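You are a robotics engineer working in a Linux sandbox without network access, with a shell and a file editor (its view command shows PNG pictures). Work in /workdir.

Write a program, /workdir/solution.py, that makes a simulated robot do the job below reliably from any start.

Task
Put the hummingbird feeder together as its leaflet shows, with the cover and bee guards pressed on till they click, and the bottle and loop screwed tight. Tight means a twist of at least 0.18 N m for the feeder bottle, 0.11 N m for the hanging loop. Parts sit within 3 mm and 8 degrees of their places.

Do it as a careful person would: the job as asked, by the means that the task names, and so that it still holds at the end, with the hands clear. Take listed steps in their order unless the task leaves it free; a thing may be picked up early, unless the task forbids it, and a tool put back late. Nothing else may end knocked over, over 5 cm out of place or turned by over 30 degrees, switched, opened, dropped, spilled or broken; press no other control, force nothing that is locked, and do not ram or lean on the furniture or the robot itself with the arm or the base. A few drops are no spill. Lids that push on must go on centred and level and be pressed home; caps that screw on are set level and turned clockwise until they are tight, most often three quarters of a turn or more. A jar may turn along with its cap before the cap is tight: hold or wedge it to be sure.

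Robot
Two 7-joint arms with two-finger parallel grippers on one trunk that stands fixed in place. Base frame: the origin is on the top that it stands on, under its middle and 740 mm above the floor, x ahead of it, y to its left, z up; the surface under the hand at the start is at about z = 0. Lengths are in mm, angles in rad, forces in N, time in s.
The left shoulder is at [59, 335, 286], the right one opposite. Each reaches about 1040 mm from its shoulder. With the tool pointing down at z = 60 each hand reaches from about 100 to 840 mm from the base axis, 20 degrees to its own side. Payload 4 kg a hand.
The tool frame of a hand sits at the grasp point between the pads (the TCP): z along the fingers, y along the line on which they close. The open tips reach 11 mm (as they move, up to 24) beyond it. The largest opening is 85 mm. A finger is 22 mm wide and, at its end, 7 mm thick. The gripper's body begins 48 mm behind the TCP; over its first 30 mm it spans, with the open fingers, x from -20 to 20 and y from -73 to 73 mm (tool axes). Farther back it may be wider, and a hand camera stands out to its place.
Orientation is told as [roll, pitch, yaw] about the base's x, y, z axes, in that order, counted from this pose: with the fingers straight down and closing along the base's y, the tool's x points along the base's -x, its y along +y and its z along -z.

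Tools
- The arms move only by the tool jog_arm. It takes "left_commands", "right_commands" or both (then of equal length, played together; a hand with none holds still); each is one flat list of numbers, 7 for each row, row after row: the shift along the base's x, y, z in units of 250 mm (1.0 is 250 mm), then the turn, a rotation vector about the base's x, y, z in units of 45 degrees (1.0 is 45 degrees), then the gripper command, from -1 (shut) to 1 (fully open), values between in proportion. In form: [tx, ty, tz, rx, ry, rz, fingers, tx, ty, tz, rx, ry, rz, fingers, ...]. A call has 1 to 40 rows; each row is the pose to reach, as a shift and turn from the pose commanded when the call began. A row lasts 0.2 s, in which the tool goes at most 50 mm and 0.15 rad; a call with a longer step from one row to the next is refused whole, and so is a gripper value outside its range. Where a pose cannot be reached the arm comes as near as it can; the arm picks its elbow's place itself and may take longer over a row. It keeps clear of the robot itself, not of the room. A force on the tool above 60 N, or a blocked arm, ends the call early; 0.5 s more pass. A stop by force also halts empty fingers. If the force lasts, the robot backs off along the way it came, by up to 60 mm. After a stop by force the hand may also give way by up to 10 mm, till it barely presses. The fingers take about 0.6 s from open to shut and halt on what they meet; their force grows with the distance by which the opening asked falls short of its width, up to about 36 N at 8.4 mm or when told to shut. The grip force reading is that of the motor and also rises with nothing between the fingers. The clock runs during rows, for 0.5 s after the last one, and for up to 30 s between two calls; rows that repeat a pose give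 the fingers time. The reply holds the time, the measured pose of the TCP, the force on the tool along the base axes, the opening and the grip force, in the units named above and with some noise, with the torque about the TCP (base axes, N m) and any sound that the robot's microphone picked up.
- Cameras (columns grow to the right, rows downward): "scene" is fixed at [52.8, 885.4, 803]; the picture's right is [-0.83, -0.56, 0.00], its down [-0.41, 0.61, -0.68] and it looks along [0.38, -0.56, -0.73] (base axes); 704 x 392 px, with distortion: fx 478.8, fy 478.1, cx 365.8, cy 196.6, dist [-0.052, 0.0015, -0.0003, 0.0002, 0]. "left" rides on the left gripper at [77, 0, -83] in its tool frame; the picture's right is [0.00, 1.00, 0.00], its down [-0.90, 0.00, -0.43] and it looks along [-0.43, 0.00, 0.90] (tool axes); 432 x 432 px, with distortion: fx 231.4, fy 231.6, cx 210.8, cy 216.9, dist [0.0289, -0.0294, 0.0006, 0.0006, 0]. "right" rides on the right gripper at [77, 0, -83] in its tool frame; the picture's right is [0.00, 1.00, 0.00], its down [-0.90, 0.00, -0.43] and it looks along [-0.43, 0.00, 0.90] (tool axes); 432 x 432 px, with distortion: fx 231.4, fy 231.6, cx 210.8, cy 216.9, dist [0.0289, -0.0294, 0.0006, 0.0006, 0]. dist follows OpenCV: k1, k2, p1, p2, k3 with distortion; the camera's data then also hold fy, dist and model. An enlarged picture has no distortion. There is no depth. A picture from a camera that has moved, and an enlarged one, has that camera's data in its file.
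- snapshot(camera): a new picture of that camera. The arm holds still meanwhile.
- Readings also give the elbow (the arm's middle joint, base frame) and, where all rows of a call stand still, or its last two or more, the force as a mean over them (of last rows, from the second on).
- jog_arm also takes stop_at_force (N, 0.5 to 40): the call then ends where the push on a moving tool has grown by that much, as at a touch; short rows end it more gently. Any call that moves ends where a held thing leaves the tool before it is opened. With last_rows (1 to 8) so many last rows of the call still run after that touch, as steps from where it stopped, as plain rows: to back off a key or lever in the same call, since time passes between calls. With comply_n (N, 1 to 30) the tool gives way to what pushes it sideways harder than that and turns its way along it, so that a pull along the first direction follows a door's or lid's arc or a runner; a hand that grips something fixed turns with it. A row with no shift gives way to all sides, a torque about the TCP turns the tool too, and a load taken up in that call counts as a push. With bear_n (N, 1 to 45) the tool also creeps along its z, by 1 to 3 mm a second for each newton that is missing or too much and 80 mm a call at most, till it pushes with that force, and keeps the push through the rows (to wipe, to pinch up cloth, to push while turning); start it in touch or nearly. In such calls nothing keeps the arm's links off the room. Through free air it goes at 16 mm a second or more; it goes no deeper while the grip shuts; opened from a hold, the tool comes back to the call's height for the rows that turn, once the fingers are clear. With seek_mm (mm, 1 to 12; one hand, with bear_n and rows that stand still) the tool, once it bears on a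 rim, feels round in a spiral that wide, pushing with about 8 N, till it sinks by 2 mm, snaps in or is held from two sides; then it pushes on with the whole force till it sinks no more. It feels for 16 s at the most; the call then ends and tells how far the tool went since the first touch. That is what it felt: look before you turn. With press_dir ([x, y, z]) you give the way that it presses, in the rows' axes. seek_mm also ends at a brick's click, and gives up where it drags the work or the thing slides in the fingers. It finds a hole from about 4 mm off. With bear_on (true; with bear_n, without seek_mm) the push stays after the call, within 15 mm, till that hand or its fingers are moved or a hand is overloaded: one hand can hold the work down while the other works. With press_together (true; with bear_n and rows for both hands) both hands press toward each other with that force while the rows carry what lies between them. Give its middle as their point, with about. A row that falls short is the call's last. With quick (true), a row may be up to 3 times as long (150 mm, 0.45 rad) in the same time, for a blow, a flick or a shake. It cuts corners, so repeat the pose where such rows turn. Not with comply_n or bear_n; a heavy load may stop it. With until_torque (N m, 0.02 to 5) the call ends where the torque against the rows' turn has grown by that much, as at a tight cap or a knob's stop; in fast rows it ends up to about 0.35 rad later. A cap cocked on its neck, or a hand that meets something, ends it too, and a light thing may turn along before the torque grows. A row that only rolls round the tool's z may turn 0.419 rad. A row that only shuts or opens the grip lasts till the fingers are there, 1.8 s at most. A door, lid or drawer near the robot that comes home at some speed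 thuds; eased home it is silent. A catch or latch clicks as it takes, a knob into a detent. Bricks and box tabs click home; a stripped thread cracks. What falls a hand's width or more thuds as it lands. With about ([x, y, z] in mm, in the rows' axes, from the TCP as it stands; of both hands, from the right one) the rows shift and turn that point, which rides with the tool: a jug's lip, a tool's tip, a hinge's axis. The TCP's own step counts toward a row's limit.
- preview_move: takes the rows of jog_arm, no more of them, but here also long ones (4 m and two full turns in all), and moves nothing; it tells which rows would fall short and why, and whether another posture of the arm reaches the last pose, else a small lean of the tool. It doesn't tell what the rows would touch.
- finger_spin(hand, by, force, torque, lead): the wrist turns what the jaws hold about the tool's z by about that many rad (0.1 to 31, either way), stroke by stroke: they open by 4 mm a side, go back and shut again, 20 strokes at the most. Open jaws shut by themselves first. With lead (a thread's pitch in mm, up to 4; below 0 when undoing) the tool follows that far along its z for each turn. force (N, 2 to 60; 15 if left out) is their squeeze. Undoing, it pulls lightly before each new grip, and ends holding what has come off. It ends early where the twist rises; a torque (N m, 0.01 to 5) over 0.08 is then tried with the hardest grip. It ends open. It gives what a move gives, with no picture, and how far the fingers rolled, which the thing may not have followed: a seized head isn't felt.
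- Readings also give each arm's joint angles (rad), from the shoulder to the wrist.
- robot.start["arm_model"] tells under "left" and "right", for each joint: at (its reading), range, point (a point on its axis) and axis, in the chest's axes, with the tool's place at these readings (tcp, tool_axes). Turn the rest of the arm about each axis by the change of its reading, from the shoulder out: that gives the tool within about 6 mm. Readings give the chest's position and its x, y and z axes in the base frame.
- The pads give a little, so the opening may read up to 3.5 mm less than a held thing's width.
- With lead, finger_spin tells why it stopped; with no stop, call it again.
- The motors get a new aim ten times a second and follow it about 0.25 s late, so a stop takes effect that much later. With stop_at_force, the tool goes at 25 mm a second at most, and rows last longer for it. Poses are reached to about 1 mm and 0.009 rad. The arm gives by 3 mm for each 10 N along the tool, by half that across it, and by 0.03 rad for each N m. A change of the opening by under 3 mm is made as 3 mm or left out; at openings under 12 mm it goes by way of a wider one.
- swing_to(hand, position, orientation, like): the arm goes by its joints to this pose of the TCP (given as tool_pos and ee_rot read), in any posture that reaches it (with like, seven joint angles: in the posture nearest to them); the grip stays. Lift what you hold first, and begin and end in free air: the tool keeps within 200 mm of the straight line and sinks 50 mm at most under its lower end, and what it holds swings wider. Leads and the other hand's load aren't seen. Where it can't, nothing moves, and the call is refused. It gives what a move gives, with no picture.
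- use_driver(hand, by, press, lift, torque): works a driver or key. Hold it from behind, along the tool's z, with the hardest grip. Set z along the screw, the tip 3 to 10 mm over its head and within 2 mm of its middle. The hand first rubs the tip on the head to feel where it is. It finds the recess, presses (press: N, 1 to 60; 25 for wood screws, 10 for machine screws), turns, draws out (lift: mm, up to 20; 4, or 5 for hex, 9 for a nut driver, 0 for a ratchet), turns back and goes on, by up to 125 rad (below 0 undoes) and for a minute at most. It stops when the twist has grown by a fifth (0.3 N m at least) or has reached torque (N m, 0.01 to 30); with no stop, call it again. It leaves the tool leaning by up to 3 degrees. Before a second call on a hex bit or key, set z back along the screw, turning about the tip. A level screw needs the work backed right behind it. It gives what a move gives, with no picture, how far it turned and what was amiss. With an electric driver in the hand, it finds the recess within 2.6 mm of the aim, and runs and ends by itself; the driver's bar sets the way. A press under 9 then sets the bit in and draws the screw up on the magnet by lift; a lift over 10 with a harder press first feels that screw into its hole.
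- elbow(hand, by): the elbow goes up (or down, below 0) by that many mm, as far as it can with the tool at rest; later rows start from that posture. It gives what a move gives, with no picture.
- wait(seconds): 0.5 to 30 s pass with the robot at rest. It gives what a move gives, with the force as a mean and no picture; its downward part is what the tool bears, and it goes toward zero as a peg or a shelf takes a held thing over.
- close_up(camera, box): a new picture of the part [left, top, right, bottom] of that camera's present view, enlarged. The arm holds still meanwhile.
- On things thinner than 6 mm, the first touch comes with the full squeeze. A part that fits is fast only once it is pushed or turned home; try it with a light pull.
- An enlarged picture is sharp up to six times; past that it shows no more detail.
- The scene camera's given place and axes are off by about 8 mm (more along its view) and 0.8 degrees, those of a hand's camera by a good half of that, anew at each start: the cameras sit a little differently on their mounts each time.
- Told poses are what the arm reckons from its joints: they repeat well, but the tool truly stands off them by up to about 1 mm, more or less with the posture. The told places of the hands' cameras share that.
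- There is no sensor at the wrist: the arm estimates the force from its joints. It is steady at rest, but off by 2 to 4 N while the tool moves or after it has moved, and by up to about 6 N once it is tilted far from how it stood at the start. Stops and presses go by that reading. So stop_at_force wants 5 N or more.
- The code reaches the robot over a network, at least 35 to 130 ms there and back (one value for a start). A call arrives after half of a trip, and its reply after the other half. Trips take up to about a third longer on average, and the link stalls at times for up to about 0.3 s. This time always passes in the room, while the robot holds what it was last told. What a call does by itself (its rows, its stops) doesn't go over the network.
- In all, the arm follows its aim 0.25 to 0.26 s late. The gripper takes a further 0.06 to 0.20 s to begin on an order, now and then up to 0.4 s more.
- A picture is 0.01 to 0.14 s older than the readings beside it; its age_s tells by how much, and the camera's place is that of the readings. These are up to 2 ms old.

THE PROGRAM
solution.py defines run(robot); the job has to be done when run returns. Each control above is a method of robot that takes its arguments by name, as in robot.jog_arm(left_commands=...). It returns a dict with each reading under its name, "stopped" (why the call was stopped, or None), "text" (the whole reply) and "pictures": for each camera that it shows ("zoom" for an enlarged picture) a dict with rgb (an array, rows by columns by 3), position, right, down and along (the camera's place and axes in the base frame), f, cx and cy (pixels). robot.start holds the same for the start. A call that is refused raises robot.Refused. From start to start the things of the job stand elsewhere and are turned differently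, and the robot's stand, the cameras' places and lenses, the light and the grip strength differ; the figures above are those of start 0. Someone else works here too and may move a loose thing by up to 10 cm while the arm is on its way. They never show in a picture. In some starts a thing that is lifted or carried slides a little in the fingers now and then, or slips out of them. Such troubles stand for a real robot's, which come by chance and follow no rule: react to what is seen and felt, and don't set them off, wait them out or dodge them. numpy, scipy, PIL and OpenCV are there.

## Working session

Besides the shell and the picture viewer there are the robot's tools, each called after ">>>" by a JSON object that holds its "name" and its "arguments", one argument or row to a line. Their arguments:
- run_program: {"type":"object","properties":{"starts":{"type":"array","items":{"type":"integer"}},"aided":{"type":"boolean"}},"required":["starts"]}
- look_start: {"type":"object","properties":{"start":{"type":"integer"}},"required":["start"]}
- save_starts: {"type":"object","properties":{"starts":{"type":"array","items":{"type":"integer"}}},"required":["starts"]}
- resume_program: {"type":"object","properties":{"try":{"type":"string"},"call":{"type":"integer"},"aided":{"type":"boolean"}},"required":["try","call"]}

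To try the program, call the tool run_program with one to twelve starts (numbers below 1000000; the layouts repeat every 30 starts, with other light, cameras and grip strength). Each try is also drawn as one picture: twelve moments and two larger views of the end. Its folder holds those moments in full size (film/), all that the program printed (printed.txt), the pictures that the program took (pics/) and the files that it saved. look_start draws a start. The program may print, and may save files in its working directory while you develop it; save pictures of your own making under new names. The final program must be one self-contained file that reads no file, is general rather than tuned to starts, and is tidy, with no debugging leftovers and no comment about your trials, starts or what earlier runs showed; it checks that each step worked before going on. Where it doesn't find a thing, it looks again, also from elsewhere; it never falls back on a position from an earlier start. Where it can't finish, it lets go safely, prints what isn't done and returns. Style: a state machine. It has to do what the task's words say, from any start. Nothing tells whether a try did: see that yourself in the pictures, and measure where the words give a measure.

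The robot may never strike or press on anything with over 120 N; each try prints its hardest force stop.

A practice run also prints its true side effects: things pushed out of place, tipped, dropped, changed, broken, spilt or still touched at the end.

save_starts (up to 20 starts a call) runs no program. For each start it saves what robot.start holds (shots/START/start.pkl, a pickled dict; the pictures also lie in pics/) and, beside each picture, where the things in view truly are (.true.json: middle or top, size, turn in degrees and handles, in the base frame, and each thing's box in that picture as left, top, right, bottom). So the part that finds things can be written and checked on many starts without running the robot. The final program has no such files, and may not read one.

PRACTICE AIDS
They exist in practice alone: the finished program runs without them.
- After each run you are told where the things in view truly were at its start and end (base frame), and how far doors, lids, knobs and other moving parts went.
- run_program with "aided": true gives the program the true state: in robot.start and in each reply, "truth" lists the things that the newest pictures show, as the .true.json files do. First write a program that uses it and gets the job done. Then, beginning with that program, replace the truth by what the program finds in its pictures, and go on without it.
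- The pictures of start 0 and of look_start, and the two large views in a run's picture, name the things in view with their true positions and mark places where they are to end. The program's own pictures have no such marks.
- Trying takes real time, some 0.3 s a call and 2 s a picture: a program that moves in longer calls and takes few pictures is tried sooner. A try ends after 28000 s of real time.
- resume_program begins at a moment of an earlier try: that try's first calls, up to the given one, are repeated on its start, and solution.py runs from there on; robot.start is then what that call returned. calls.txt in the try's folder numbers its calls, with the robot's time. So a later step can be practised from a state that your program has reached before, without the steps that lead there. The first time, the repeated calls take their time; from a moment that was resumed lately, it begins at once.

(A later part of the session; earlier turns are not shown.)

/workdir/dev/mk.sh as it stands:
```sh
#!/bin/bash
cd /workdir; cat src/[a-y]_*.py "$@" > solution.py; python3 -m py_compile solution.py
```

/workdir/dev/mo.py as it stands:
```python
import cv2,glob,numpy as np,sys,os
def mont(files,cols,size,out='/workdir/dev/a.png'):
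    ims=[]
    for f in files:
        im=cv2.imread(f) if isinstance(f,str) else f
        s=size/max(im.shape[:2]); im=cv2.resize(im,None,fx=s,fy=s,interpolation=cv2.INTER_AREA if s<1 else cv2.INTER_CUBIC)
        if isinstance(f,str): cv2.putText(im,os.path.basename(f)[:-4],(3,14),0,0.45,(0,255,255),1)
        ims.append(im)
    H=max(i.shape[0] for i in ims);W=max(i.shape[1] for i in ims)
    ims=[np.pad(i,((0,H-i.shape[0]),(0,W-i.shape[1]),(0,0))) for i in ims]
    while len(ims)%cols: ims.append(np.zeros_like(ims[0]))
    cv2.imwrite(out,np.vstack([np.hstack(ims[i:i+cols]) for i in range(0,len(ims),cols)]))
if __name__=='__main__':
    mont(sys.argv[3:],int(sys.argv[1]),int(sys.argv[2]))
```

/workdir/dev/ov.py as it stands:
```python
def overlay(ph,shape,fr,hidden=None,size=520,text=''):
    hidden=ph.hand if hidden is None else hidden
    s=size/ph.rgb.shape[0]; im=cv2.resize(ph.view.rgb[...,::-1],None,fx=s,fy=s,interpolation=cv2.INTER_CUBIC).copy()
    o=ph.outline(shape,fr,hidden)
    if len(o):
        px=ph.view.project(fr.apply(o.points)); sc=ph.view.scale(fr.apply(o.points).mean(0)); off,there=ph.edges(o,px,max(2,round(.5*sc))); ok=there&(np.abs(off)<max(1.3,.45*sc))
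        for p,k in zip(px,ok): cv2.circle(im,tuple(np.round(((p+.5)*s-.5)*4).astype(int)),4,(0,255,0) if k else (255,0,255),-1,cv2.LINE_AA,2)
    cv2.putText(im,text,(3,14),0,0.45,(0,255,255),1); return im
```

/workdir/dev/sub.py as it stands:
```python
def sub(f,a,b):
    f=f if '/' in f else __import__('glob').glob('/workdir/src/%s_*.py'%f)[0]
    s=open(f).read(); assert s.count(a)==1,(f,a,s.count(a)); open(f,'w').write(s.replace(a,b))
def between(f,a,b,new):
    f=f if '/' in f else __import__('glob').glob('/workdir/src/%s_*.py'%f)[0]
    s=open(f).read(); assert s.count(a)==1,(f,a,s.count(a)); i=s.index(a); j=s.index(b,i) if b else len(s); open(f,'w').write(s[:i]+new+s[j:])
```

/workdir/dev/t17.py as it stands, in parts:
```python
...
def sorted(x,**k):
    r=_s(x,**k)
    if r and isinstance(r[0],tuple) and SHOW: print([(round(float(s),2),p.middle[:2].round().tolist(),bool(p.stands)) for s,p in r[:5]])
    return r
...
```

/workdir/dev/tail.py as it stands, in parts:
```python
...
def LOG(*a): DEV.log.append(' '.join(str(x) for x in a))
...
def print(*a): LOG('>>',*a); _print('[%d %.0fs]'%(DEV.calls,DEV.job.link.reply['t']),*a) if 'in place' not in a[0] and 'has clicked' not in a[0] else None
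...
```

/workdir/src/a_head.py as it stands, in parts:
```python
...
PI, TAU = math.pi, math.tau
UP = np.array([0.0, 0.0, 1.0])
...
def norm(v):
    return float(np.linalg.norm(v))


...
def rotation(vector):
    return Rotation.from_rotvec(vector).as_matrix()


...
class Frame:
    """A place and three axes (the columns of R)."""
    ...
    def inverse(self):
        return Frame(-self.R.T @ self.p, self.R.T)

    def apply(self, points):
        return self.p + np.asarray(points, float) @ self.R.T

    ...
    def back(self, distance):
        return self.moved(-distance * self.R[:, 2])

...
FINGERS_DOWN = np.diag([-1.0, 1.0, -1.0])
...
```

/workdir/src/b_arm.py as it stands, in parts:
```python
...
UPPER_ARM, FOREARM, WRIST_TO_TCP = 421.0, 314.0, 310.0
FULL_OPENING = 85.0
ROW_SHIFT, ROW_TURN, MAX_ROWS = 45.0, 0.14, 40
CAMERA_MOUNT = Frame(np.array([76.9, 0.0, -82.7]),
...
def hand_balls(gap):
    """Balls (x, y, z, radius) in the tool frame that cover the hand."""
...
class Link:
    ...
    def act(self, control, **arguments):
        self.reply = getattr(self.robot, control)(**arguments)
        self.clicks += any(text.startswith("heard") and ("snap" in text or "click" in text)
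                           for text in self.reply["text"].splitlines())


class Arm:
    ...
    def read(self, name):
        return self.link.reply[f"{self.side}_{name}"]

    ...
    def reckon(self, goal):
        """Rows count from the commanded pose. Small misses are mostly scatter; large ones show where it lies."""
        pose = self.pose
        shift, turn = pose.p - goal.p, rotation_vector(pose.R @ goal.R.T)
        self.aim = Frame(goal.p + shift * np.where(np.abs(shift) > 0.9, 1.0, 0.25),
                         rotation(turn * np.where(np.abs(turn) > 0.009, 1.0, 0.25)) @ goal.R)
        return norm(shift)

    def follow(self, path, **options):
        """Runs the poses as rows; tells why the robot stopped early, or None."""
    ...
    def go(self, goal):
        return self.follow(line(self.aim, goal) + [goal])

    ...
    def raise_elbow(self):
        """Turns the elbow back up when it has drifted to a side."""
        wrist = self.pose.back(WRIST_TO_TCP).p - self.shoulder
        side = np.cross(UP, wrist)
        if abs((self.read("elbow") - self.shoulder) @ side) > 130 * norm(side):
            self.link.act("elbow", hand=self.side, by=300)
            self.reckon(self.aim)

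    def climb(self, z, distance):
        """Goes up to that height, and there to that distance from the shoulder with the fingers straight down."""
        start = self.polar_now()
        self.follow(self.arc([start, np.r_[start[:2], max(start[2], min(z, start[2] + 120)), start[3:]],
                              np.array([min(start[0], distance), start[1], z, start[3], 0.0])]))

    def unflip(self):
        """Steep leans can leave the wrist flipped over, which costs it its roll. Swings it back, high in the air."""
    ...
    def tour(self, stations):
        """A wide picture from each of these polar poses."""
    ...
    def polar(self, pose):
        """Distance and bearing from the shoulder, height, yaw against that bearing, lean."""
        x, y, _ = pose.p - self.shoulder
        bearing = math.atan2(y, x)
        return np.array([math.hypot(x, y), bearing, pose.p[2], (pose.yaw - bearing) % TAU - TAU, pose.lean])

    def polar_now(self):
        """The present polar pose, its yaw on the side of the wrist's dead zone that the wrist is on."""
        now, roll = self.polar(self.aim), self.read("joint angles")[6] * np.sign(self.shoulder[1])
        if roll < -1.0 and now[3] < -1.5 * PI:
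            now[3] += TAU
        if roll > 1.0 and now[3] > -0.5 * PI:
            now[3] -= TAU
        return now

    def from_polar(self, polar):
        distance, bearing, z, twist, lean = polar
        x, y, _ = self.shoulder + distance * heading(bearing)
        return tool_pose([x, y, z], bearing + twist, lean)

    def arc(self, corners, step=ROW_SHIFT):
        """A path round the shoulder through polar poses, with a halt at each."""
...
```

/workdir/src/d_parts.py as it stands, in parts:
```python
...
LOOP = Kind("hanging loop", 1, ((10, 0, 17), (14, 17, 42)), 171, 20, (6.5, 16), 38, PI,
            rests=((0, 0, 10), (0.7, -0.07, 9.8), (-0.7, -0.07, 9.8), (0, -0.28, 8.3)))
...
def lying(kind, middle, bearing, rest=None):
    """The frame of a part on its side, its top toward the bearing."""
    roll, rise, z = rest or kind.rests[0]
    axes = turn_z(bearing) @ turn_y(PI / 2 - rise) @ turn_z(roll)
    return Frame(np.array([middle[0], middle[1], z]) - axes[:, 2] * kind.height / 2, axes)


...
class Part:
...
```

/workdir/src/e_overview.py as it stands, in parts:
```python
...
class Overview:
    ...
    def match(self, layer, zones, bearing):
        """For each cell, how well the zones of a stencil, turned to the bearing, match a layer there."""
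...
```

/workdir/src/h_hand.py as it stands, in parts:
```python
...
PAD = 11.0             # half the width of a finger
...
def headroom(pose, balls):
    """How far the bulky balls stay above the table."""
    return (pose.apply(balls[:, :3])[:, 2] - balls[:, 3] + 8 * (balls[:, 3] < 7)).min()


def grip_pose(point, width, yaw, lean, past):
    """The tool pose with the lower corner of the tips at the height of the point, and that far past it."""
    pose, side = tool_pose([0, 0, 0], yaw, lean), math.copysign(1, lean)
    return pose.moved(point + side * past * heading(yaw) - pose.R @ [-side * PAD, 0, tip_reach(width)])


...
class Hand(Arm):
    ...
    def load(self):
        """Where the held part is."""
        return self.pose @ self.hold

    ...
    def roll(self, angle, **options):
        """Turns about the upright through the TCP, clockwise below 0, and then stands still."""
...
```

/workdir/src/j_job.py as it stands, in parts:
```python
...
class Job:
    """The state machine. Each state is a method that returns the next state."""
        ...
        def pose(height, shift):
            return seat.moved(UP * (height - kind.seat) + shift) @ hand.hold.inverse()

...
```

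View /workdir/start0/pics/000_scene.png

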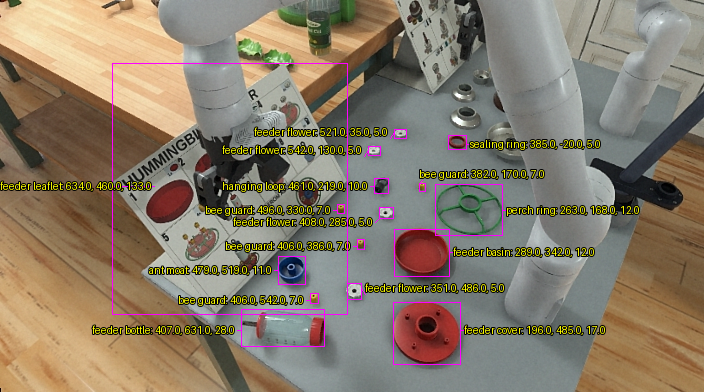

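```bash
cd /workdir && cat > /tmp/e.py <<'EOF'
exec(open('dev/sub.py').read())
between('b','    def unflip(self):','    def tour(self','''    def unflip(self):
        """Steep leans can leave the wrist flipped over, which costs it its roll. Swings it back, high in the air."""
        joints = self.read("joint angles")
        if joints[5] > 0 or abs(joints[4]) < PI / 2:
            return
        self.climb(420, 320)
        level = self.from_polar([*self.polar_now()[:3], -PI, 0])
        wrist = level.back(WRIST_TO_TCP).p
        for bend in (0.4, 0.25):    # the straighter the wrist, the less the tool swings
            forearm = wrist - self.read("elbow")
            tilt = np.cross(-UP, forearm)
            tilt *= (math.acos(-forearm[2] / norm(forearm)) - bend) / norm(tilt)
            start, goal = (Frame(wrist, rotation(tilt) @ R).back(-WRIST_TO_TCP) for R in (self.from_polar(
                [*self.polar(level)[:3], self.polar(start_pose)[3], 0]).R, level.R))
''')
between('b','    def unflip(self):','    def tour(self','''    def unflip(self):
        """Steep leans can leave the wrist flipped over, which costs it its roll. Swings it back, high in the air."""
        joints = self.read("joint angles")
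        if joints[5] > 0 or abs(joints[4]) < PI / 2:
            return
        self.climb(420, 330)
        wrist, easy = self.aim.back(WRIST_TO_TCP).p, self.from_polar([*self.polar_now()[:3], -PI, 0])
        forearm = wrist - self.read("elbow")
        axis, bend = np.cross(-UP, forearm), math.acos(-forearm[2] / norm(forearm))
        straighten = rotation(axis * (bend - 0.35) / norm(axis))    # the straighter the wrist, the less the tool swings
        start, goal = (Frame(wrist, straighten @ pose.R).back(-WRIST_TO_TCP) for pose in (self.aim, easy))
        self.go(start)
        try:
            self.link.act("swing_to", hand=self.side, position=(goal.p - self.offset).tolist(),
                          orientation=Rotation.from_matrix(goal.R @ FINGERS_DOWN).as_euler("xyz").tolist(),
                          like=[*self.read("joint angles")[:4], 0.0, 0.35, 0.0])
            self.reckon(goal)
        except self.link.robot.Refused:
            pass
        self.go(Frame(easy.p, straighten.T @ self.aim.R))

''')
EOF
python3 /tmp/e.py
cat > dev/tail_u.py <<'EOF'
RUN='040_start7'
_run=run
def only(job):
    h=job.hand; h.asked=0
    LOG(h.read('joint angles')); h.unflip(); print(str(h.read('joint angles')))
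    for k in range(8):
        b=[-0.9,-0.4,0.3,-0.9,0.0,-0.7,0.5,-1.0][k]; t0,t1=[(-1.5,-4.5),(-4.8,-1.7),(-1.5,-4.5),(-4.8,-1.9),(-2,-4.2),(-4.3,-2.2),(-1.5,-3.9),(-4.8,-2.5)][k]
        h.follow(h.arc([h.polar_now(),np.array([480,b,420,t0,0]),np.array([480,b,330,t0,0]),np.array([500,b,330,t1,1.3+0.2*(k%3)])]))
        h.follow(h.arc([h.polar_now(),np.array([480,b,330,t1,0])]))
        j=h.read('joint angles'); h.unflip(); print('%s -> %s'%(np.round(j,1),np.round(h.read('joint angles'),1)))
Job.run=only
def run(robot):
    D=pickle.load(open('/workdir/runs/%s/data.pkl'%RUN,'rb'))
    robot.start['pictures']=D['start']['pictures']; robot.start.setdefault('arm_model',D['start']['arm_model'])
    _run(robot)
EOF
dev/mk.sh dev/tail.py dev/tail_u.py
```

```text
(no output)
```

>>> {"name": "resume_program", "arguments": {
  "try": "040_start7",
  "call": 268,
  "aided": true
}}

```text
start 7: the program ran to its end; ended at 537 s after 24 calls; force stops 0; side effects: feeder loop is still touched; picture: runs/041_start7/film.png
truly, at the start (base frame, mm): feeder basin middle [335.0, 245.0, 12.0], turned -59.0 degrees; perch ring middle [208.0, 26.0, 12.0], turned -31.0 degrees; feeder flower middle [483.0, 110.0, 5.0], turned 58.0 degrees; feeder flower middle [369.0, 410.0, 5.0], turned -95.0 degrees; feeder flower middle [527.0, -73.0, 5.0], turned -176.0 degrees; feeder flower middle [474.0, 42.0, 5.0], turned -36.0 degrees; ant moat middle [466.0, 374.0, 11.0], turned 75.0 degrees; feeder cover middle [193.0, 453.0, 17.0], turned 49.0 degrees; bee guard middle [185.0, 169.0, 7.0], turned -94.0 degrees; bee guard middle [498.0, 443.0, 7.0], turned 20.0 degrees; bee guard middle [539.0, 103.0, 7.0], turned -147.0 degrees; bee guard middle [539.0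, 6.0, 7.0], turned -71.0 degrees; feeder bottle middle [398.0, 518.0, 28.0], turned -41.0 degrees; hanging loop middle [487.0, 266.0, 10.0], turned 105.0 degrees; feeder leaflet middle [634.0, 360.0, 133.0], turned -90.0 degrees; sealing ring middle [385.0, -120.0, 5.0], turned -90.0 degrees
truly, at the end (base frame, mm): feeder basin middle [335.0, 245.0, 12.0], turned -59.0 degrees; perch ring middle [208.0, 26.0, 12.0], turned -31.0 degrees; feeder flower middle [483.0, 110.0, 5.0], turned 58.0 degrees; feeder flower middle [369.0, 410.0, 5.0], turned -95.0 degrees; feeder flower middle [527.0, -73.0, 5.0], turned -176.0 degrees; feeder flower middle [474.0, 42.0, 5.0], turned -36.0 degrees; ant moat middle [466.0, 374.0, 11.0], turned 75.0 degrees; feeder cover middle [193.0, 453.0, 17.0], turned 49.0 degrees; bee guard middle [185.0, 169.0, 7.0], turned -94.0 degrees; bee guard middle [498.0, 443.0, 7.0], turned 20.0 degrees; bee guard middle [539.0, 103.0, 7.0], turned -147.0 degrees; bee guard middle [539.0, 6.0, 7.0], turned -71.0 degrees; feeder bottle middle [398.0, 518.0, 28.0], turned -41.0 degrees; hanging loop middle [385.0, -66.0, 301.0], turned -120.0 degrees; sealing ring middle [385.0, -120.0, 5.0], turned -90.0 degrees; medium fountain tier middle [410.0, -220.0, 14.0], turned -90.0 degrees
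truly, parts that move: spinner crank turns from 0 (shut) to 360 (open) degrees: 0 at the start, 0 to 0 on the way, 0 at the end
[4 482s] [2.114, 0.4, 1.871, 1.492, 2.761, -1.759, -1.25]
[10 497s] [ 1.6  0.6  1.3  1.3  2.6 -1.6 -1.3] -> [ 2.2  0.3  1.8  1.5  2.8 -1.7 -1.3]
[16 517s] [ 1.1  1.9  3.1  1.9  1.6 -2.  -3.1] -> [ 1.4  0.8  2.2  1.5  2.5 -2.1 -3. ]
[22 529s] [ 0.4  0.6  1.2  1.3  2.6 -1.6 -1.3] -> [ 1.   0.3  1.8  1.5  2.8 -1.7 -1.3]
rows(part), **options)
    ~~~~~~~~~~~~~^^^^^^^^^^^^^^^^^^^^^^^^^^^^^^^^^^^^^^^^^
  File "solution.py", line 175, in act
    self.reply = getattr(self.robot, control)(**arguments)
                 ~~~~~~~~~~~~~~~~~~~~~~~~~~~~^^^^^^^^^^^^^
  File "solution.py", line 1997, in call
    try: r=getattr(s.r,name)(**k)
           ~~~~~~~~~~~~~~~~~^^^^^
           ~~~~~~~~~~~~^^
Refused: row 1 steps farther than a row can; nothing moved
```

```bash
cd /workdir && head -24 runs/041_start7/log.txt | cut -c1-400
```

```text
[0.461, 1.117, 0.316, 1.733, 1.894, -1.415, -0.222]
  #1 t476 l jog 13  [279.2, 85.0, 418.4] F [0.7, -0.7, 0.2] g 19.8 J [ 2.1  0.3  1.8  1.5  2.8 -1.7 -1.3]
  #2 t479 l jog 11  [561.6, -27.8, 667.6] F [3.2, 2.5, -1.3] g 19.8 J [ 2.1  0.4  1.9  1.5  2.4 -0.4 -1. ]
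  #3 REFUSED swing_to it found no way there; nothing moved
  #4 t482 l jog 11  [278.6, 85.1, 417.7] F [0.2, -1.2, -0.2] g 19.8 J [ 2.1  0.4  1.9  1.5  2.8 -1.8 -1.2]
>> [2.114, 0.4, 1.871, 1.492, 2.761, -1.759, -1.25]
  #5 t485 l jog 40  [335.7, -1.8, 418.1] F [-1.2, -1.2, 2.0] g 19.8 J [ 1.6  0.8  1.9  1.2  2.3 -2.1 -3.1] left hand out of reach, approached as far as the arm can: row 15 (row 15: joint 6, 7 at its end (1 is at the shoulder); short by 6.0 mm and 0.105 rad)
  #6 t489 l jog 16  [358.2, -46.2, 330.7] F [0.0, -1.7, 1.2] g 19.8 J [ 1.6  0.6  1.3  1.3  2.6 -1.6 -1.3]
  #7 t492 l jog 8  [264.9, 71.5, 420.1] F [0.5, -0.8, 0.4] g 19.8 J [ 2.3  0.2  1.6  1.5  3.  -1.7 -1.5]
  #8 t494 l jog 11  [499.6, -115.8, 651.7] F [2.9, 2.5, -0.4] g 19.8 J [ 2.2  0.3  1.8  1.5  2.4 -0.5 -1.1]
  #9 REFUSED swing_to it found no way there; nothing moved
  #10 t497 l jog 11  [264.7, 71.7, 419.8] F [0.9, -0.5, 1.7] g 19.8 J [ 2.2  0.3  1.8  1.5  2.8 -1.7 -1.3]
>> [ 1.6  0.6  1.3  1.3  2.6 -1.6 -1.3] -> [ 2.2  0.3  1.8  1.5  2.8 -1.7 -1.3]
  #11 t506 l jog 37  [516.8, 136.6, 329.7] F [2.1, 1.0, -2.9] g 19.8 J [ 1.4  1.9  2.7  2.   1.7 -1.5 -3.1] left hand out of reach, approached as far as the arm can: row 32 (row 32: joint 7 at its end (1 is at the shoulder); short by 1.0 mm and 0.122 rad)
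  #12 t507 l jog 11  [514.2, 138.4, 330.5] F [4.2, 0.5, -2.3] g 19.4 J [ 1.1  1.9  3.1  1.9  1.6 -2.  -3.1] left hand out of reach, approached as far as the arm can: row 2 (row 2: joint 3, 7 at its end (1 is at the shoulder); short by 1.0 mm and 0.14 rad)
  #13 t510 l jog 12  [363.8, 201.8, 420.1] F [-0.1, -1.0, 0.9] g 19.4 J [ 1.4  0.8  2.2  1.5  2.5 -2.1 -3. ]
  #14 t513 l jog 14  [620.3, 372.2, 767.1] F [2.9, 1.4, -4.5] g 19.4 J [ 1.2  0.9  2.4  1.5  1.9 -0.6 -2.7]
  #15 REFUSED swing_to it found no way there; nothing moved
  #16 t517 l jog 14  [363.9, 202.2, 420.1] F [-0.1, -1.0, 1.6] g 19.4 J [ 1.4  0.8  2.2  1.5  2.5 -2.1 -3. ]
>> [ 1.1  1.9  3.1  1.9  1.6 -2.  -3.1] -> [ 1.4  0.8  2.2  1.5  2.5 -2.1 -3. ]
  #17 t517 l jog 40  [377.5, 214.2, 418.4] F [1.2, -0.8, 0.2] g 19.4 J [ 1.3  0.8  2.2  1.5  2.4 -2.  -3.1] left hand out of reach, approached as far as the arm can: row 1 (row 1: joint 6, 7 at its end (1 is at the shoulder); short by 8.0 mm and 0.052 rad)
  #18 t521 l jog 13  [518.2, 471.3, 330.3] F [0.1, 0.8, 0.6] g 19.4 J [ 0.4  0.6  1.2  1.3  2.6 -1.6 -1.3]
  #19 t523 l jog 8  [375.4, 426.4, 419.3] F [-0.1, -0.1, -0.2] g 19.4 J [ 1.1  0.1  1.6  1.5  3.  -1.7 -1.6]
  #20 t526 l jog 11  [645.8, 554.3, 648.7] F [1.6, 0.3, -3.1] g 19.4 J [ 1.1  0.2  1.7  1.5  2.4 -0.4 -1.1]
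```

```bash
cd /workdir && cat > /tmp/e.py <<'EOF'
exec(open('dev/sub.py').read())
between('b','    def unflip(self):','    def tour(self','''    def turn_joint(self, joint, to):
        """Turns one joint of the wrist alone, to that reading."""
        start, joints = self.aim, self.read("joint angles")
        wrist, z = start.back(WRIST_TO_TCP).p, start.R[:, 2]
        forearm = wrist - self.read("elbow")
        axis = {FOREARM_ROLL: forearm, WRIST_BEND: np.cross(forearm, z) * joints[WRIST_BEND], TOOL_ROLL: z}[joint]
        turn = axis * (to - joints[joint]) / norm(axis)
        shares = np.linspace(0, 1, 2 + int(norm(turn) / ROW_TURN))
        self.follow([Frame(wrist, rotation(turn * share) @ start.R).back(-WRIST_TO_TCP) for share in [*shares[1:], 1]])

    def unflip(self):
        """Steep leans can leave the wrist flipped over, which costs it its roll. Turns it back, high in the air."""
        joints = self.read("joint angles")
        if joints[WRIST_BEND] > 0 or abs(joints[FOREARM_ROLL]) < PI / 2:
            return
        self.climb(420, 380)
        easy = self.from_polar([*self.polar_now()[:3], -PI, 0])
        for joint, to in (WRIST_BEND, -0.7), (TOOL_ROLL, 0), (FOREARM_ROLL, 0), (FOREARM_ROLL, 0), (WRIST_BEND, 1.2):
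            self.turn_joint(joint, to)
        self.go(easy)

''')
sub('b','FULL_OPENING = 85.0\n','FOREARM_ROLL, WRIST_BEND, TOOL_ROLL = 4, 5, 6    # their places among the joint angles\nFULL_OPENING = 85.0\n')
sub('b','self.read("joint angles")[6]','self.read("joint angles")[TOOL_ROLL]')
EOF
python3 /tmp/e.py
dev/mk.sh dev/tail.py dev/tail_u.py
```

```text
(no output)
```

>>> {"name": "resume_program", "arguments": {
  "try": "040_start7",
  "call": 268,
  "aided": true
}}

```text
start 7: the program ran to its end; ended at 629 s after 40 calls; force stops 0; side effects: feeder loop is still touched; picture: runs/042_start7/film.png
truly, at the start (base frame, mm): feeder basin middle [335.0, 245.0, 12.0], turned -59.0 degrees; perch ring middle [208.0, 26.0, 12.0], turned -31.0 degrees; feeder flower middle [483.0, 110.0, 5.0], turned 58.0 degrees; feeder flower middle [369.0, 410.0, 5.0], turned -95.0 degrees; feeder flower middle [527.0, -73.0, 5.0], turned -176.0 degrees; feeder flower middle [474.0, 42.0, 5.0], turned -36.0 degrees; ant moat middle [466.0, 374.0, 11.0], turned 75.0 degrees; feeder cover middle [193.0, 453.0, 17.0], turned 49.0 degrees; bee guard middle [185.0, 169.0, 7.0], turned -94.0 degrees; bee guard middle [498.0, 443.0, 7.0], turned 20.0 degrees; bee guard middle [539.0, 103.0, 7.0], turned -147.0 degrees; bee guard middle [539.0, 6.0, 7.0], turned -71.0 degrees; feeder bottle middle [398.0, 518.0, 28.0], turned -41.0 degrees; hanging loop middle [487.0, 266.0, 10.0], turned 105.0 degrees; feeder leaflet middle [634.0, 360.0, 133.0], turned -90.0 degrees; sealing ring middle [385.0, -120.0, 5.0], turned -90.0 degrees
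truly, at the end (base frame, mm): feeder basin middle [335.0, 245.0, 12.0], turned -59.0 degrees; perch ring middle [208.0, 26.0, 12.0], turned -31.0 degrees; feeder flower middle [483.0, 110.0, 5.0], turned 58.0 degrees; feeder flower middle [369.0, 410.0, 5.0], turned -95.0 degrees; feeder flower middle [527.0, -73.0, 5.0], turned -176.0 degrees; feeder flower middle [474.0, 42.0, 5.0], turned -36.0 degrees; ant moat middle [466.0, 374.0, 11.0], turned 75.0 degrees; feeder cover middle [193.0, 453.0, 17.0], turned 49.0 degrees; bee guard middle [185.0, 169.0, 7.0], turned -94.0 degrees; bee guard middle [498.0, 443.0, 7.0], turned 20.0 degrees; bee guard middle [539.0, 103.0, 7.0], turned -147.0 degrees; bee guard middle [539.0, 6.0, 7.0], turned -71.0 degrees; feeder bottle middle [398.0, 518.0, 28.0], turned -41.0 degrees; hanging loop middle [465.0, 81.0, 365.0], turned 84.0 degrees; salad oil bottle middle [770.0, -70.0, 259.0], turned 170.0 degrees; lettuce leaf middle [820.0, 35.0, 172.0], turned 5.0 degrees
[7 492s] [0.695, 0.162, -0.178, 1.325, 0.03, 1.656, -0.028]
[10 505s] [ 0.7  0.4 -0.3  1.3  0.1  1.5  1.3] -> [ 0.7  0.4 -0.3  1.3  0.1  1.5  1.3]
[12 518s] [ 0.2  0.4 -0.3  1.3  0.1  1.5 -1.5] -> [ 0.2  0.4 -0.3  1.3  0.1  1.5 -1.5]
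[21 549s] [-0.2  0.4  0.2  1.3  3.1 -1.5 -1.7] -> [-0.4  0.2 -0.1  1.3  0.   1.7 -0. ]
[24 565s] [ 0.5  0.5 -0.6  1.2  0.3  1.5 -1.5] -> [ 0.5  0.5 -0.6  1.2  0.3  1.5 -1.5]
[26 578s] [-0.1  0.4 -0.2  1.3  0.1  1.5  1. ] -> [-0.1  0.4 -0.2  1.3  0.1  1.5  1. ]
[35 610s] [ 0.6  0.4 -0.2  1.3 -3.1 -1.5  2.1] -> [ 0.2  0.2 -0.7  1.3  0.1  1.7 -0.1]
[38 625s] [ 1.9 -0.8  1.6  1.3  0.8  1.7  0.1] -> [ 1.9 -0.8  1.6  1.3  0.8  1.7  0.1]
[40 629s] [ 3.1 -0.7  1.7  1.1  0.7  1.8  0.9] -> [ 3.1 -0.7  1.7  1.1  0.7  1.8  0.9]
```

```bash
cd /workdir && sed -n '1,9p;19,50p' runs/042_start7/log.txt | cut -c1-280
```

```text
[0.461, 1.117, 0.316, 1.733, 1.894, -1.415, -0.222]
  #1 t475 l jog 13  [312.4, 48.0, 418.5] F [-1.0, 0.2, 0.1] g 19.8 J [ 1.3  0.2  0.5  1.3  3.1 -1.7 -1.7]
  #2 t477 l jog 8  [494.7, -128.3, 549.4] F [1.0, 1.8, 0.3] g 19.8 J [ 1.3  0.2  0.5  1.3  3.1 -0.7 -1.7]
  #3 t481 l jog 14  [494.8, -128.7, 549.2] F [1.2, 2.3, 0.0] g 19.8 J [ 1.2  0.2  0.5  1.3  3.1 -0.7 -0. ]
  #4 t486 l jog 23  [454.4, -120.3, 946.1] F [0.8, 3.3, -3.1] g 19.8 J [ 1.   0.2  0.2  1.3  0.  -0.7  0. ]
  #5 t487 l jog 2  [458.5, -117.9, 946.1] F [1.2, 3.2, -2.9] g 19.8 J [ 1.   0.2  0.2  1.3  0.  -0.7  0. ]
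  #6 t490 l jog 15  [403.7, -53.7, 449.8] F [2.2, -0.1, 1.1] g 19.8 J [ 0.7  0.2 -0.2  1.3  0.   1.2  0. ]
  #7 t492 l jog 5  [312.4, 48.0, 418.9] F [1.9, -0.9, -0.2] g 19.8 J [ 0.7  0.2 -0.2  1.3  0.   1.7 -0. ]
>> [0.695, 0.162, -0.178, 1.325, 0.03, 1.656, -0.028]
  #15 t533 l jog 8  [422.6, 442.6, 419.4] F [-0.3, 0.2, 0.7] g 19.4 J [ 0.1  0.2  0.5  1.3  3.1 -1.7 -1.7]
  #16 t535 l jog 8  [660.4, 535.5, 554.0] F [1.1, -0.7, -1.5] g 19.4 J [ 0.1  0.2  0.5  1.3  3.  -0.7 -1.7]
  #17 t538 l jog 14  [660.4, 535.6, 553.3] F [2.5, 0.5, -1.1] g 19.4 J [ 0.   0.2  0.4  1.3  3.1 -0.7 -0. ]
  #18 t543 l jog 23  [634.4, 500.3, 949.0] F [2.8, 1.8, -2.7] g 19.4 J [-0.2  0.2  0.1  1.3  0.  -0.7 -0. ]
  #19 t544 l jog 2  [631.5, 509.3, 949.2] F [3.0, 1.8, -4.3] g 6.1 J [-0.2  0.2  0.1  1.3  0.  -0.7 -0. ]
  #20 t548 l jog 15  [554.7, 483.9, 452.2] F [2.3, -1.0, 0.1] g 6.1 J [-0.4  0.2 -0.1  1.3  0.   1.2 -0. ]
  #21 t549 l jog 5  [422.5, 442.3, 420.4] F [1.0, -1.1, -0.3] g 6.1 J [-0.4  0.2 -0.1  1.3  0.   1.7 -0. ]
>> [-0.2  0.4  0.2  1.3  3.1 -1.5 -1.7] -> [-0.4  0.2 -0.1  1.3  0.   1.7 -0. ]
  #22 t560 l jog 40  [366.0, -56.1, 330.2] F [0.0, 1.1, 0.5] g 6.1 J [ 0.5  0.  -0.6  2.1  1.1  0.4 -1.3]
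  #23 t562 l jog 9  [370.6, -61.4, 329.9] F [3.0, 1.5, -2.4] g 6.1 J [ 1.3  0.7 -0.3  1.6  1.3  1.7 -2.4]
  #24 t565 l jog 11  [358.8, -46.5, 330.0] F [-0.1, -1.2, 0.1] g 6.1 J [ 0.5  0.5 -0.6  1.2  0.3  1.5 -1.5]
>> [ 0.5  0.5 -0.6  1.2  0.3  1.5 -1.5] -> [ 0.5  0.5 -0.6  1.2  0.3  1.5 -1.5]
  #25 t575 l jog 35  [559.9, 330.6, 329.7] F [1.4, 1.2, 0.1] g 6.1 J [-1.   0.8 -0.5  1.9 -1.2  1.3  2.5]
  #26 t578 l jog 12  [540.5, 330.2, 330.4] F [1.0, 0.4, 1.0] g 6.1 J [-0.1  0.4 -0.2  1.3  0.1  1.5  1. ]
>> [-0.1  0.4 -0.2  1.3  0.1  1.5  1. ] -> [-0.1  0.4 -0.2  1.3  0.1  1.5  1. ]
  #27 t587 l jog 33  [442.6, 7.7, 330.1] F [3.6, 1.2, -3.5] g 6.1 J [ 1.8  0.9  0.7  2.  -1.7 -1.2  0.4]
  #28 t591 l jog 14  [426.9, 20.5, 329.6] F [0.3, -0.5, -0.6] g 6.1 J [ 0.6  0.4 -0.2  1.3 -3.1 -1.5  2.1]
  #29 t593 l jog 8  [350.4, 85.5, 419.4] F [0.3, -0.3, 0.4] g 6.1 J [ 0.3  0.2 -0.5  1.3 -3.1 -1.7  2.1]
  #30 t595 l jog 8  [525.7, -99.2, 553.1] F [0.6, 1.3, 0.7] g 6.1 J [ 0.1  0.2 -0.8  1.3 -2.9 -0.7  2. ]
  #31 t599 l jog 16  [525.7, -99.1, 553.1] F [2.0, 1.8, -0.7] g 6.1 J [ 0.   0.3 -1.   1.3 -2.8 -0.7 -0.1]
  #32 t604 l jog 21  [504.1, -55.0, 959.9] F [1.3, 5.1, -3.1] g 6.1 J [ 0.3  0.2 -0.5  1.3  0.  -0.7 -0.3]
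  #33 t604 l jog 2  [510.7, -48.9, 959.7] F [0.5, 4.1, -2.7] g 6.1 J [ 0.3  0.2 -0.5  1.3 -0.  -0.7 -0.3]
  #34 t608 l jog 15  [421.1, -40.1, 456.7] F [0.8, -1.1, 1.6] g 6.1 J [ 0.2  0.2 -0.7  1.3  0.   1.2 -0.3]
  #35 t610 l jog 5  [351.1, 84.7, 420.3] F [-0.4, -1.2, 0.3] g 6.1 J [ 0.2  0.2 -0.7  1.3  0.1  1.7 -0.1]
>> [ 0.6  0.4 -0.2  1.3 -3.1 -1.5  2.1] -> [ 0.2  0.2 -0.7  1.3  0.1  1.7 -0.1]
  #36 t620 l jog 40  [494.1, 566.4, 330.0] F [2.0, 0.1, -3.0] g 6.1 J [ 0.9 -0.2  1.4  2.3  0.7 -0.1 -0.5]
  #37 t622 l jog 6  [499.2, 570.5, 329.8] F [1.6, 0.9, -1.5] g 6.1 J [ 1.2 -1.4  1.3  2.1  1.2  0.4  0.1]
  #38 t625 l jog 11  [481.9, 559.7, 329.9] F [-0.7, -0.2, 0.6] g 6.1 J [ 1.9 -0.8  1.6  1.3  0.8  1.7  0.1]
>> [ 1.9 -0.8  1.6  1.3  0.8  1.7  0.1] -> [ 1.9 -0.8  1.6  1.3  0.8  1.7  0.1]
  #39 t628 l jog 40  [461.6, 68.7, 395.0] F [0.1, 0.3, 1.3] g 6.1 J [ 3.1 -0.7  1.7  1.1  0.7  1.8  0.9] left hand out of reach, approached as far as the arm can: row 13 (row 13: joint 1 at its end (1 is at the shoulder); short by 4.0 mm and 0.017 rad)
  #40 t629 l jog 13  [461.0, 66.1, 393.8] F [0.8, -0.1, 0.2] g 6.1 J [ 3.1 -0.7  1.7  1.1  0.7  1.8  0.9] left hand out of reach, approached as far as the arm can: row 1 (row 1: joint 1 at its end (1 is at the shoulder); short by 15.0 mm and 0.105 rad)
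>> [ 3.1 -0.7  1.7  1.1  0.7  1.8  0.9] -> [ 3.1 -0.7  1.7  1.1  0.7  1.8  0.9]
```

```bash
cd /workdir && cat > /tmp/j.py <<'EOF'
import re,glob,sys,numpy as np
for f in sorted(sum([glob.glob('runs/%s_*/log.txt'%r) for r in sys.argv[1:]],[])):
    J={'l':[],'r':[]}
    for l in open(f):
        m=re.match(r'  #(\d+) t\d+ (\w) jog.* J \[([^\]]*)\]',l)
        if m: J[m[2]].append([int(m[1])]+[float(x) for x in m[3].replace('-',' -').split()])
    o=f.split('/')[1]
    for s in 'lr':
        a=np.array(J[s])
        if len(a): o+=' | %s j1 %.1f..%.1f j2min %.1f |j3| %.1f flips %d'%(s,a[:,1].min(),a[:,1].max(),a[:,2].min(),abs(a[:,3]).max(),np.sum(np.diff(((a[:,6]<0)&(abs(a[:,5])>1.57)).astype(int))>0))
    print(o)
EOF
python3 /tmp/j.py 034 038 040; cp /tmp/j.py dev/joints.py
```

```text
034_start0
034_start3
034_start4
038_start10 | l j1 -0.9..1.7 j2min -0.4 |j3| 1.8 flips 0 | r j1 -0.4..0.8 j2min 0.2 |j3| 0.8 flips 0
038_start11 | l j1 -2.6..1.4 j2min -0.3 |j3| 1.5 flips 0 | r j1 -0.4..0.2 j2min 0.2 |j3| 0.9 flips 0
038_start12 | l j1 -0.5..1.3 j2min -0.3 |j3| 1.5 flips 0 | r j1 -0.4..0.3 j2min 0.2 |j3| 0.9 flips 0
038_start13 | l j1 -1.3..1.5 j2min -0.4 |j3| 1.8 flips 1 | r j1 -0.4..0.7 j2min 0.2 |j3| 0.8 flips 0
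038_start14 | l j1 -0.7..1.5 j2min -0.5 |j3| 1.4 flips 0 | r j1 -0.4..0.3 j2min 0.2 |j3| 0.8 flips 0
038_start15 | l j1 -1.8..1.7 j2min -0.3 |j3| 1.5 flips 0 | r j1 -0.4..0.3 j2min 0.2 |j3| 0.8 flips 0
038_start2 | l j1 -0.2..1.7 j2min -0.4 |j3| 1.8 flips 0 | r j1 -0.5..0.4 j2min 0.2 |j3| 0.7 flips 0
038_start5 | l j1 -1.1..1.9 j2min -0.4 |j3| 1.6 flips 0 | r j1 -0.4..0.6 j2min 0.2 |j3| 0.9 flips 0
038_start6 | l j1 -1.3..1.6 j2min -0.5 |j3| 1.4 flips 0 | r j1 -0.4..0.4 j2min 0.2 |j3| 0.9 flips 0
038_start7 | l j1 -1.5..1.5 j2min -0.5 |j3| 1.5 flips 0 | r j1 -0.4..0.5 j2min 0.2 |j3| 0.9 flips 0
038_start8 | l j1 -1.9..1.7 j2min -0.5 |j3| 1.3 flips 0 | r j1 -0.4..0.3 j2min 0.2 |j3| 0.8 flips 0
038_start9 | l j1 -1.8..1.7 j2min -0.3 |j3| 1.7 flips 0 | r j1 -0.4..0.6 j2min 0.2 |j3| 0.8 flips 0
040_start12 | l j1 -0.9..3.1 j2min -1.0 |j3| 2.5 flips 2 | r j1 -0.5..0.9 j2min 0.1 |j3| 0.7 flips 0
040_start5 | l j1 -1.3..1.9 j2min -0.3 |j3| 1.4 flips 5 | r j1 -0.5..0.9 j2min 0.2 |j3| 0.6 flips 0
040_start7 | l j1 -0.6..1.8 j2min -0.5 |j3| 1.6 flips 1 | r j1 -0.5..0.9 j2min 0.1 |j3| 0.6 flips 0
```

```bash
cd /workdir && tail -3 runs/042_start7/calls.txt | cut -c1-150; cat > dev/tail_u.py <<'EOF'
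RUN='040_start7'
_run=run
def only(job):
    h=job.hand; h.asked=0
    def J(t): print(t+' '+str(np.round(h.read('joint angles'),1)))
    J('at first'); h.raise_elbow(); J('raised')
    for p in [(480,-0.3,400,-3,0),(300,-0.3,330,-3,0),(520,-0.9,370,-1,0),(400,0.5,100+300,-3,0)]:
        h.follow(h.arc([h.polar_now(),np.array(p)])); J(str(p)); h.raise_elbow(); J('raised')
Job.run=only
def run(robot):
    D=pickle.load(open('/workdir/runs/%s/data.pkl'%RUN,'rb'))
    robot.start['pictures']=D['start']['pictures']; robot.start.setdefault('arm_model',D['start']['arm_model'])
    _run(robot)
EOF
dev/mk.sh dev/tail.py dev/tail_u.py
```

```text
306 625.0 s jog_arm
307 628.3 s jog_arm
308 629.1 s jog_arm
```

>>> {"name": "resume_program", "arguments": {
  "try": "042_start7",
  "call": 308,
  "aided": true
}}

```text
start 7: the program ran to its end; ended at 645 s after 6 calls; force stops 0; side effects: feeder loop is still touched; picture: runs/043_start7/film.png
truly, at the start (base frame, mm): feeder basin middle [335.0, 245.0, 12.0], turned -59.0 degrees; perch ring middle [208.0, 26.0, 12.0], turned -31.0 degrees; feeder flower middle [483.0, 110.0, 5.0], turned 58.0 degrees; feeder flower middle [369.0, 410.0, 5.0], turned -95.0 degrees; feeder flower middle [527.0, -73.0, 5.0], turned -176.0 degrees; feeder flower middle [474.0, 42.0, 5.0], turned -36.0 degrees; ant moat middle [466.0, 374.0, 11.0], turned 75.0 degrees; feeder cover middle [193.0, 453.0, 17.0], turned 49.0 degrees; bee guard middle [185.0, 169.0, 7.0], turned -94.0 degrees; bee guard middle [498.0, 443.0, 7.0], turned 20.0 degrees; bee guard middle [539.0, 103.0, 7.0], turned -147.0 degrees; bee guard middle [539.0, 6.0, 7.0], turned -71.0 degrees; feeder bottle middle [398.0, 518.0, 28.0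], turned -41.0 degrees; hanging loop middle [487.0, 266.0, 10.0], turned 105.0 degrees; feeder leaflet middle [634.0, 360.0, 133.0], turned -90.0 degrees; sealing ring middle [385.0, -120.0, 5.0], turned -90.0 degrees
truly, at the end (base frame, mm): feeder basin middle [335.0, 245.0, 12.0], turned -59.0 degrees; perch ring middle [208.0, 26.0, 12.0], turned -31.0 degrees; feeder flower middle [483.0, 110.0, 5.0], turned 58.0 degrees; feeder flower middle [369.0, 410.0, 5.0], turned -95.0 degrees; feeder flower middle [527.0, -73.0, 5.0], turned -176.0 degrees; feeder flower middle [474.0, 42.0, 5.0], turned -36.0 degrees; ant moat middle [466.0, 374.0, 11.0], turned 75.0 degrees; feeder cover middle [193.0, 453.0, 17.0], turned 49.0 degrees; bee guard middle [185.0, 169.0, 7.0], turned -94.0 degrees; bee guard middle [498.0, 443.0, 7.0], turned 20.0 degrees; bee guard middle [539.0, 103.0, 7.0], turned -147.0 degrees; bee guard middle [539.0, 6.0, 7.0], turned -71.0 degrees; feeder bottle middle [398.0, 518.0, 28.0], turned -41.0 degrees; hanging loop middle [399.0, 511.0, 371.0], turned -128.0 degrees; feeder leaflet middle [634.0, 360.0, 133.0], turned -90.0 degrees
[0 629s] at first [ 3.1 -0.7  1.7  1.1  0.7  1.8  0.9]
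[1 630s] raised [ 3.1 -0.7  1.7  1.1  0.7  1.8  0.9]
[2 633s] (480, -0.3, 400, -3, 0) [ 2.9 -0.5  2.1  1.1  0.5  1.8 -0.5]
[2 633s] raised [ 2.9 -0.5  2.1  1.1  0.5  1.8 -0.5]
[3 635s] (300, -0.3, 330, -3, 0) [ 2.2  0.1  2.1  1.8 -0.1  1.4  0.1]
[3 635s] raised [ 2.2  0.1  2.1  1.8 -0.1  1.4  0.1]
[4 639s] (520, -0.9, 370, -1, 0) [ 1.5  0.8  1.5  1.  -0.8  1.9 -1.6]
[5 641s] raised [ 1.2  0.5  0.6  1.  -0.3  1.7 -1.9]
[6 645s] (400, 0.5, 400, -3, 0) [ 0.   0.2  0.7  1.3 -0.2  1.6  0. ]
[6 645s] raised [ 0.   0.2  0.7  1.3 -0.2  1.6  0. ]
```

```bash
cd /workdir && dev/mk.sh && cat dev/load.py && cat > /tmp/t.py <<'EOF'
exec(open('/workdir/dev/load.py').read())
for rest in LOOP.rests[0],LOOP.rests[3]:
  part=Part(LOOP,lying(LOOP,[400,300],0.3,rest)); kind=LOOP
  print(rest)
  for side in 1,-1:
    for lean in np.radians(np.arange(36,66,3)):
        yaw = part.bearing + (side < 0) * PI
        foot = part.frame.apply([0, 0, 4.5]) * [1, 1, 0] + 1.7 * UP
        pose = grip_pose(foot, kind.width, yaw, side * lean, 2 * PAD * math.cos(lean))
        st=(pose.inverse()@part.frame).inverse()
        print(side,round(math.degrees(lean)),'pick head %.1f'%headroom(pose,hand_balls(44)),'stand lean %.0f head85 %.1f head44 %.1f'%(math.degrees(st.lean),headroom(st,hand_balls(85)),headroom(st,hand_balls(44))))
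EOF
python3 /tmp/t.py
```

```text
import pickle,glob,sys,time
sys.path.insert(0,'/workdir/dev')
from mo import mont
for f in sorted(glob.glob('/workdir/src/[a-y]_*.py')): exec(compile(open(f).read(),f,'exec'))
ID=Frame(np.zeros(3),np.eye(3))
NAMES={'feeder basin':BASIN,'feeder cover':COVER,'perch ring':PERCH,'feeder flower':FLOWER,'bee guard':GUARD,'feeder bottle':BOTTLE,'ant moat':MOAT,'hanging loop':LOOP}
def true_parts(T):
    parts=[]
    for t in T:
        if t['name'] in NAMES:
            c=t['centre'];k=NAMES[t['name']]; a=math.radians(t['yaw'])
            parts.append(Part(k,lying(k,c,a if k is BOTTLE else a-PI/2) if t['tilt'] else upright([c[0],c[1],0],a)))
    return parts
exec(open('/workdir/dev/ov.py').read())
(0, 0, 10)
1 36 pick head 13.2 stand lean -54 head85 -4.4 head44 -4.4
1 39 pick head 13.2 stand lean -51 head85 2.7 head44 2.7
1 42 pick head 13.1 stand lean -48 head85 9.9 head44 9.9
1 45 pick head 13.0 stand lean -45 head85 16.9 head44 15.8
1 48 pick head 12.9 stand lean -42 head85 23.9 head44 15.9
1 51 pick head 12.8 stand lean -39 head85 24.9 head44 16.0
1 54 pick head 12.7 stand lean -36 head85 25.3 head44 16.0
1 57 pick head 12.5 stand lean -33 head85 25.7 head44 16.0
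1 60 pick head 9.5 stand lean -30 head85 26.0 head44 16.0
1 63 pick head 3.3 stand lean -27 head85 26.3 head44 16.0
-1 36 pick head 13.2 stand lean 54 head85 22.2 head44 15.5
-1 39 pick head 13.2 stand lean 51 head85 22.9 head44 15.6
-1 42 pick head 13.1 stand lean 48 head85 23.4 head44 15.7
-1 45 pick head 13.0 stand lean 45 head85 24.0 head44 15.8
-1 48 pick head 7.1 stand lean 42 head85 24.5 head44 15.9
-1 51 pick head -0.1 stand lean 39 head85 24.9 head44 16.0
-1 54 pick head -7.2 stand lean 36 head85 25.3 head44 16.0
-1 57 pick head -14.4 stand lean 33 head85 25.7 head44 16.0
-1 60 pick head -21.7 stand lean 30 head85 26.0 head44 16.0
-1 63 pick head -28.9 stand lean 27 head85 26.3 head44 16.0
(0, -0.28, 8.3)
1 36 pick head 13.2 stand lean -70 head85 -43.4 head44 -43.4
1 39 pick head 13.2 stand lean -67 head85 -36.5 head44 -36.5
1 42 pick head 13.1 stand lean -64 head85 -29.6 head44 -29.6
1 45 pick head 13.0 stand lean -61 head85 -22.6 head44 -22.6
1 48 pick head 12.9 stand lean -58 head85 -15.6 head44 -15.6
1 51 pick head 12.8 stand lean -55 head85 -8.6 head44 -8.6
1 54 pick head 12.7 stand lean -52 head85 -1.6 head44 -1.6
1 57 pick head 12.5 stand lean -49 head85 5.4 head44 5.4
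1 60 pick head 9.5 stand lean -46 head85 12.3 head44 12.3
1 63 pick head 3.3 stand lean -43 head85 19.1 head44 13.6
-1 36 pick head 13.2 stand lean 70 head85 -9.2 head44 -9.2
-1 39 pick head 13.2 stand lean 67 head85 -3.1 head44 -3.1
-1 42 pick head 13.1 stand lean 64 head85 2.9 head44 2.9
-1 45 pick head 13.0 stand lean 61 head85 8.9 head44 8.9
-1 48 pick head 7.1 stand lean 58 head85 14.9 head44 13.8
-1 51 pick head -0.1 stand lean 55 head85 20.4 head44 13.8
-1 54 pick head -7.2 stand lean 52 head85 20.8 head44 13.8
-1 57 pick head -14.4 stand lean 49 head85 21.2 head44 13.7
-1 60 pick head -21.7 stand lean 46 head85 21.6 head44 13.6
-1 63 pick head -28.9 stand lean 43 head85 22.0 head44 13.6
```

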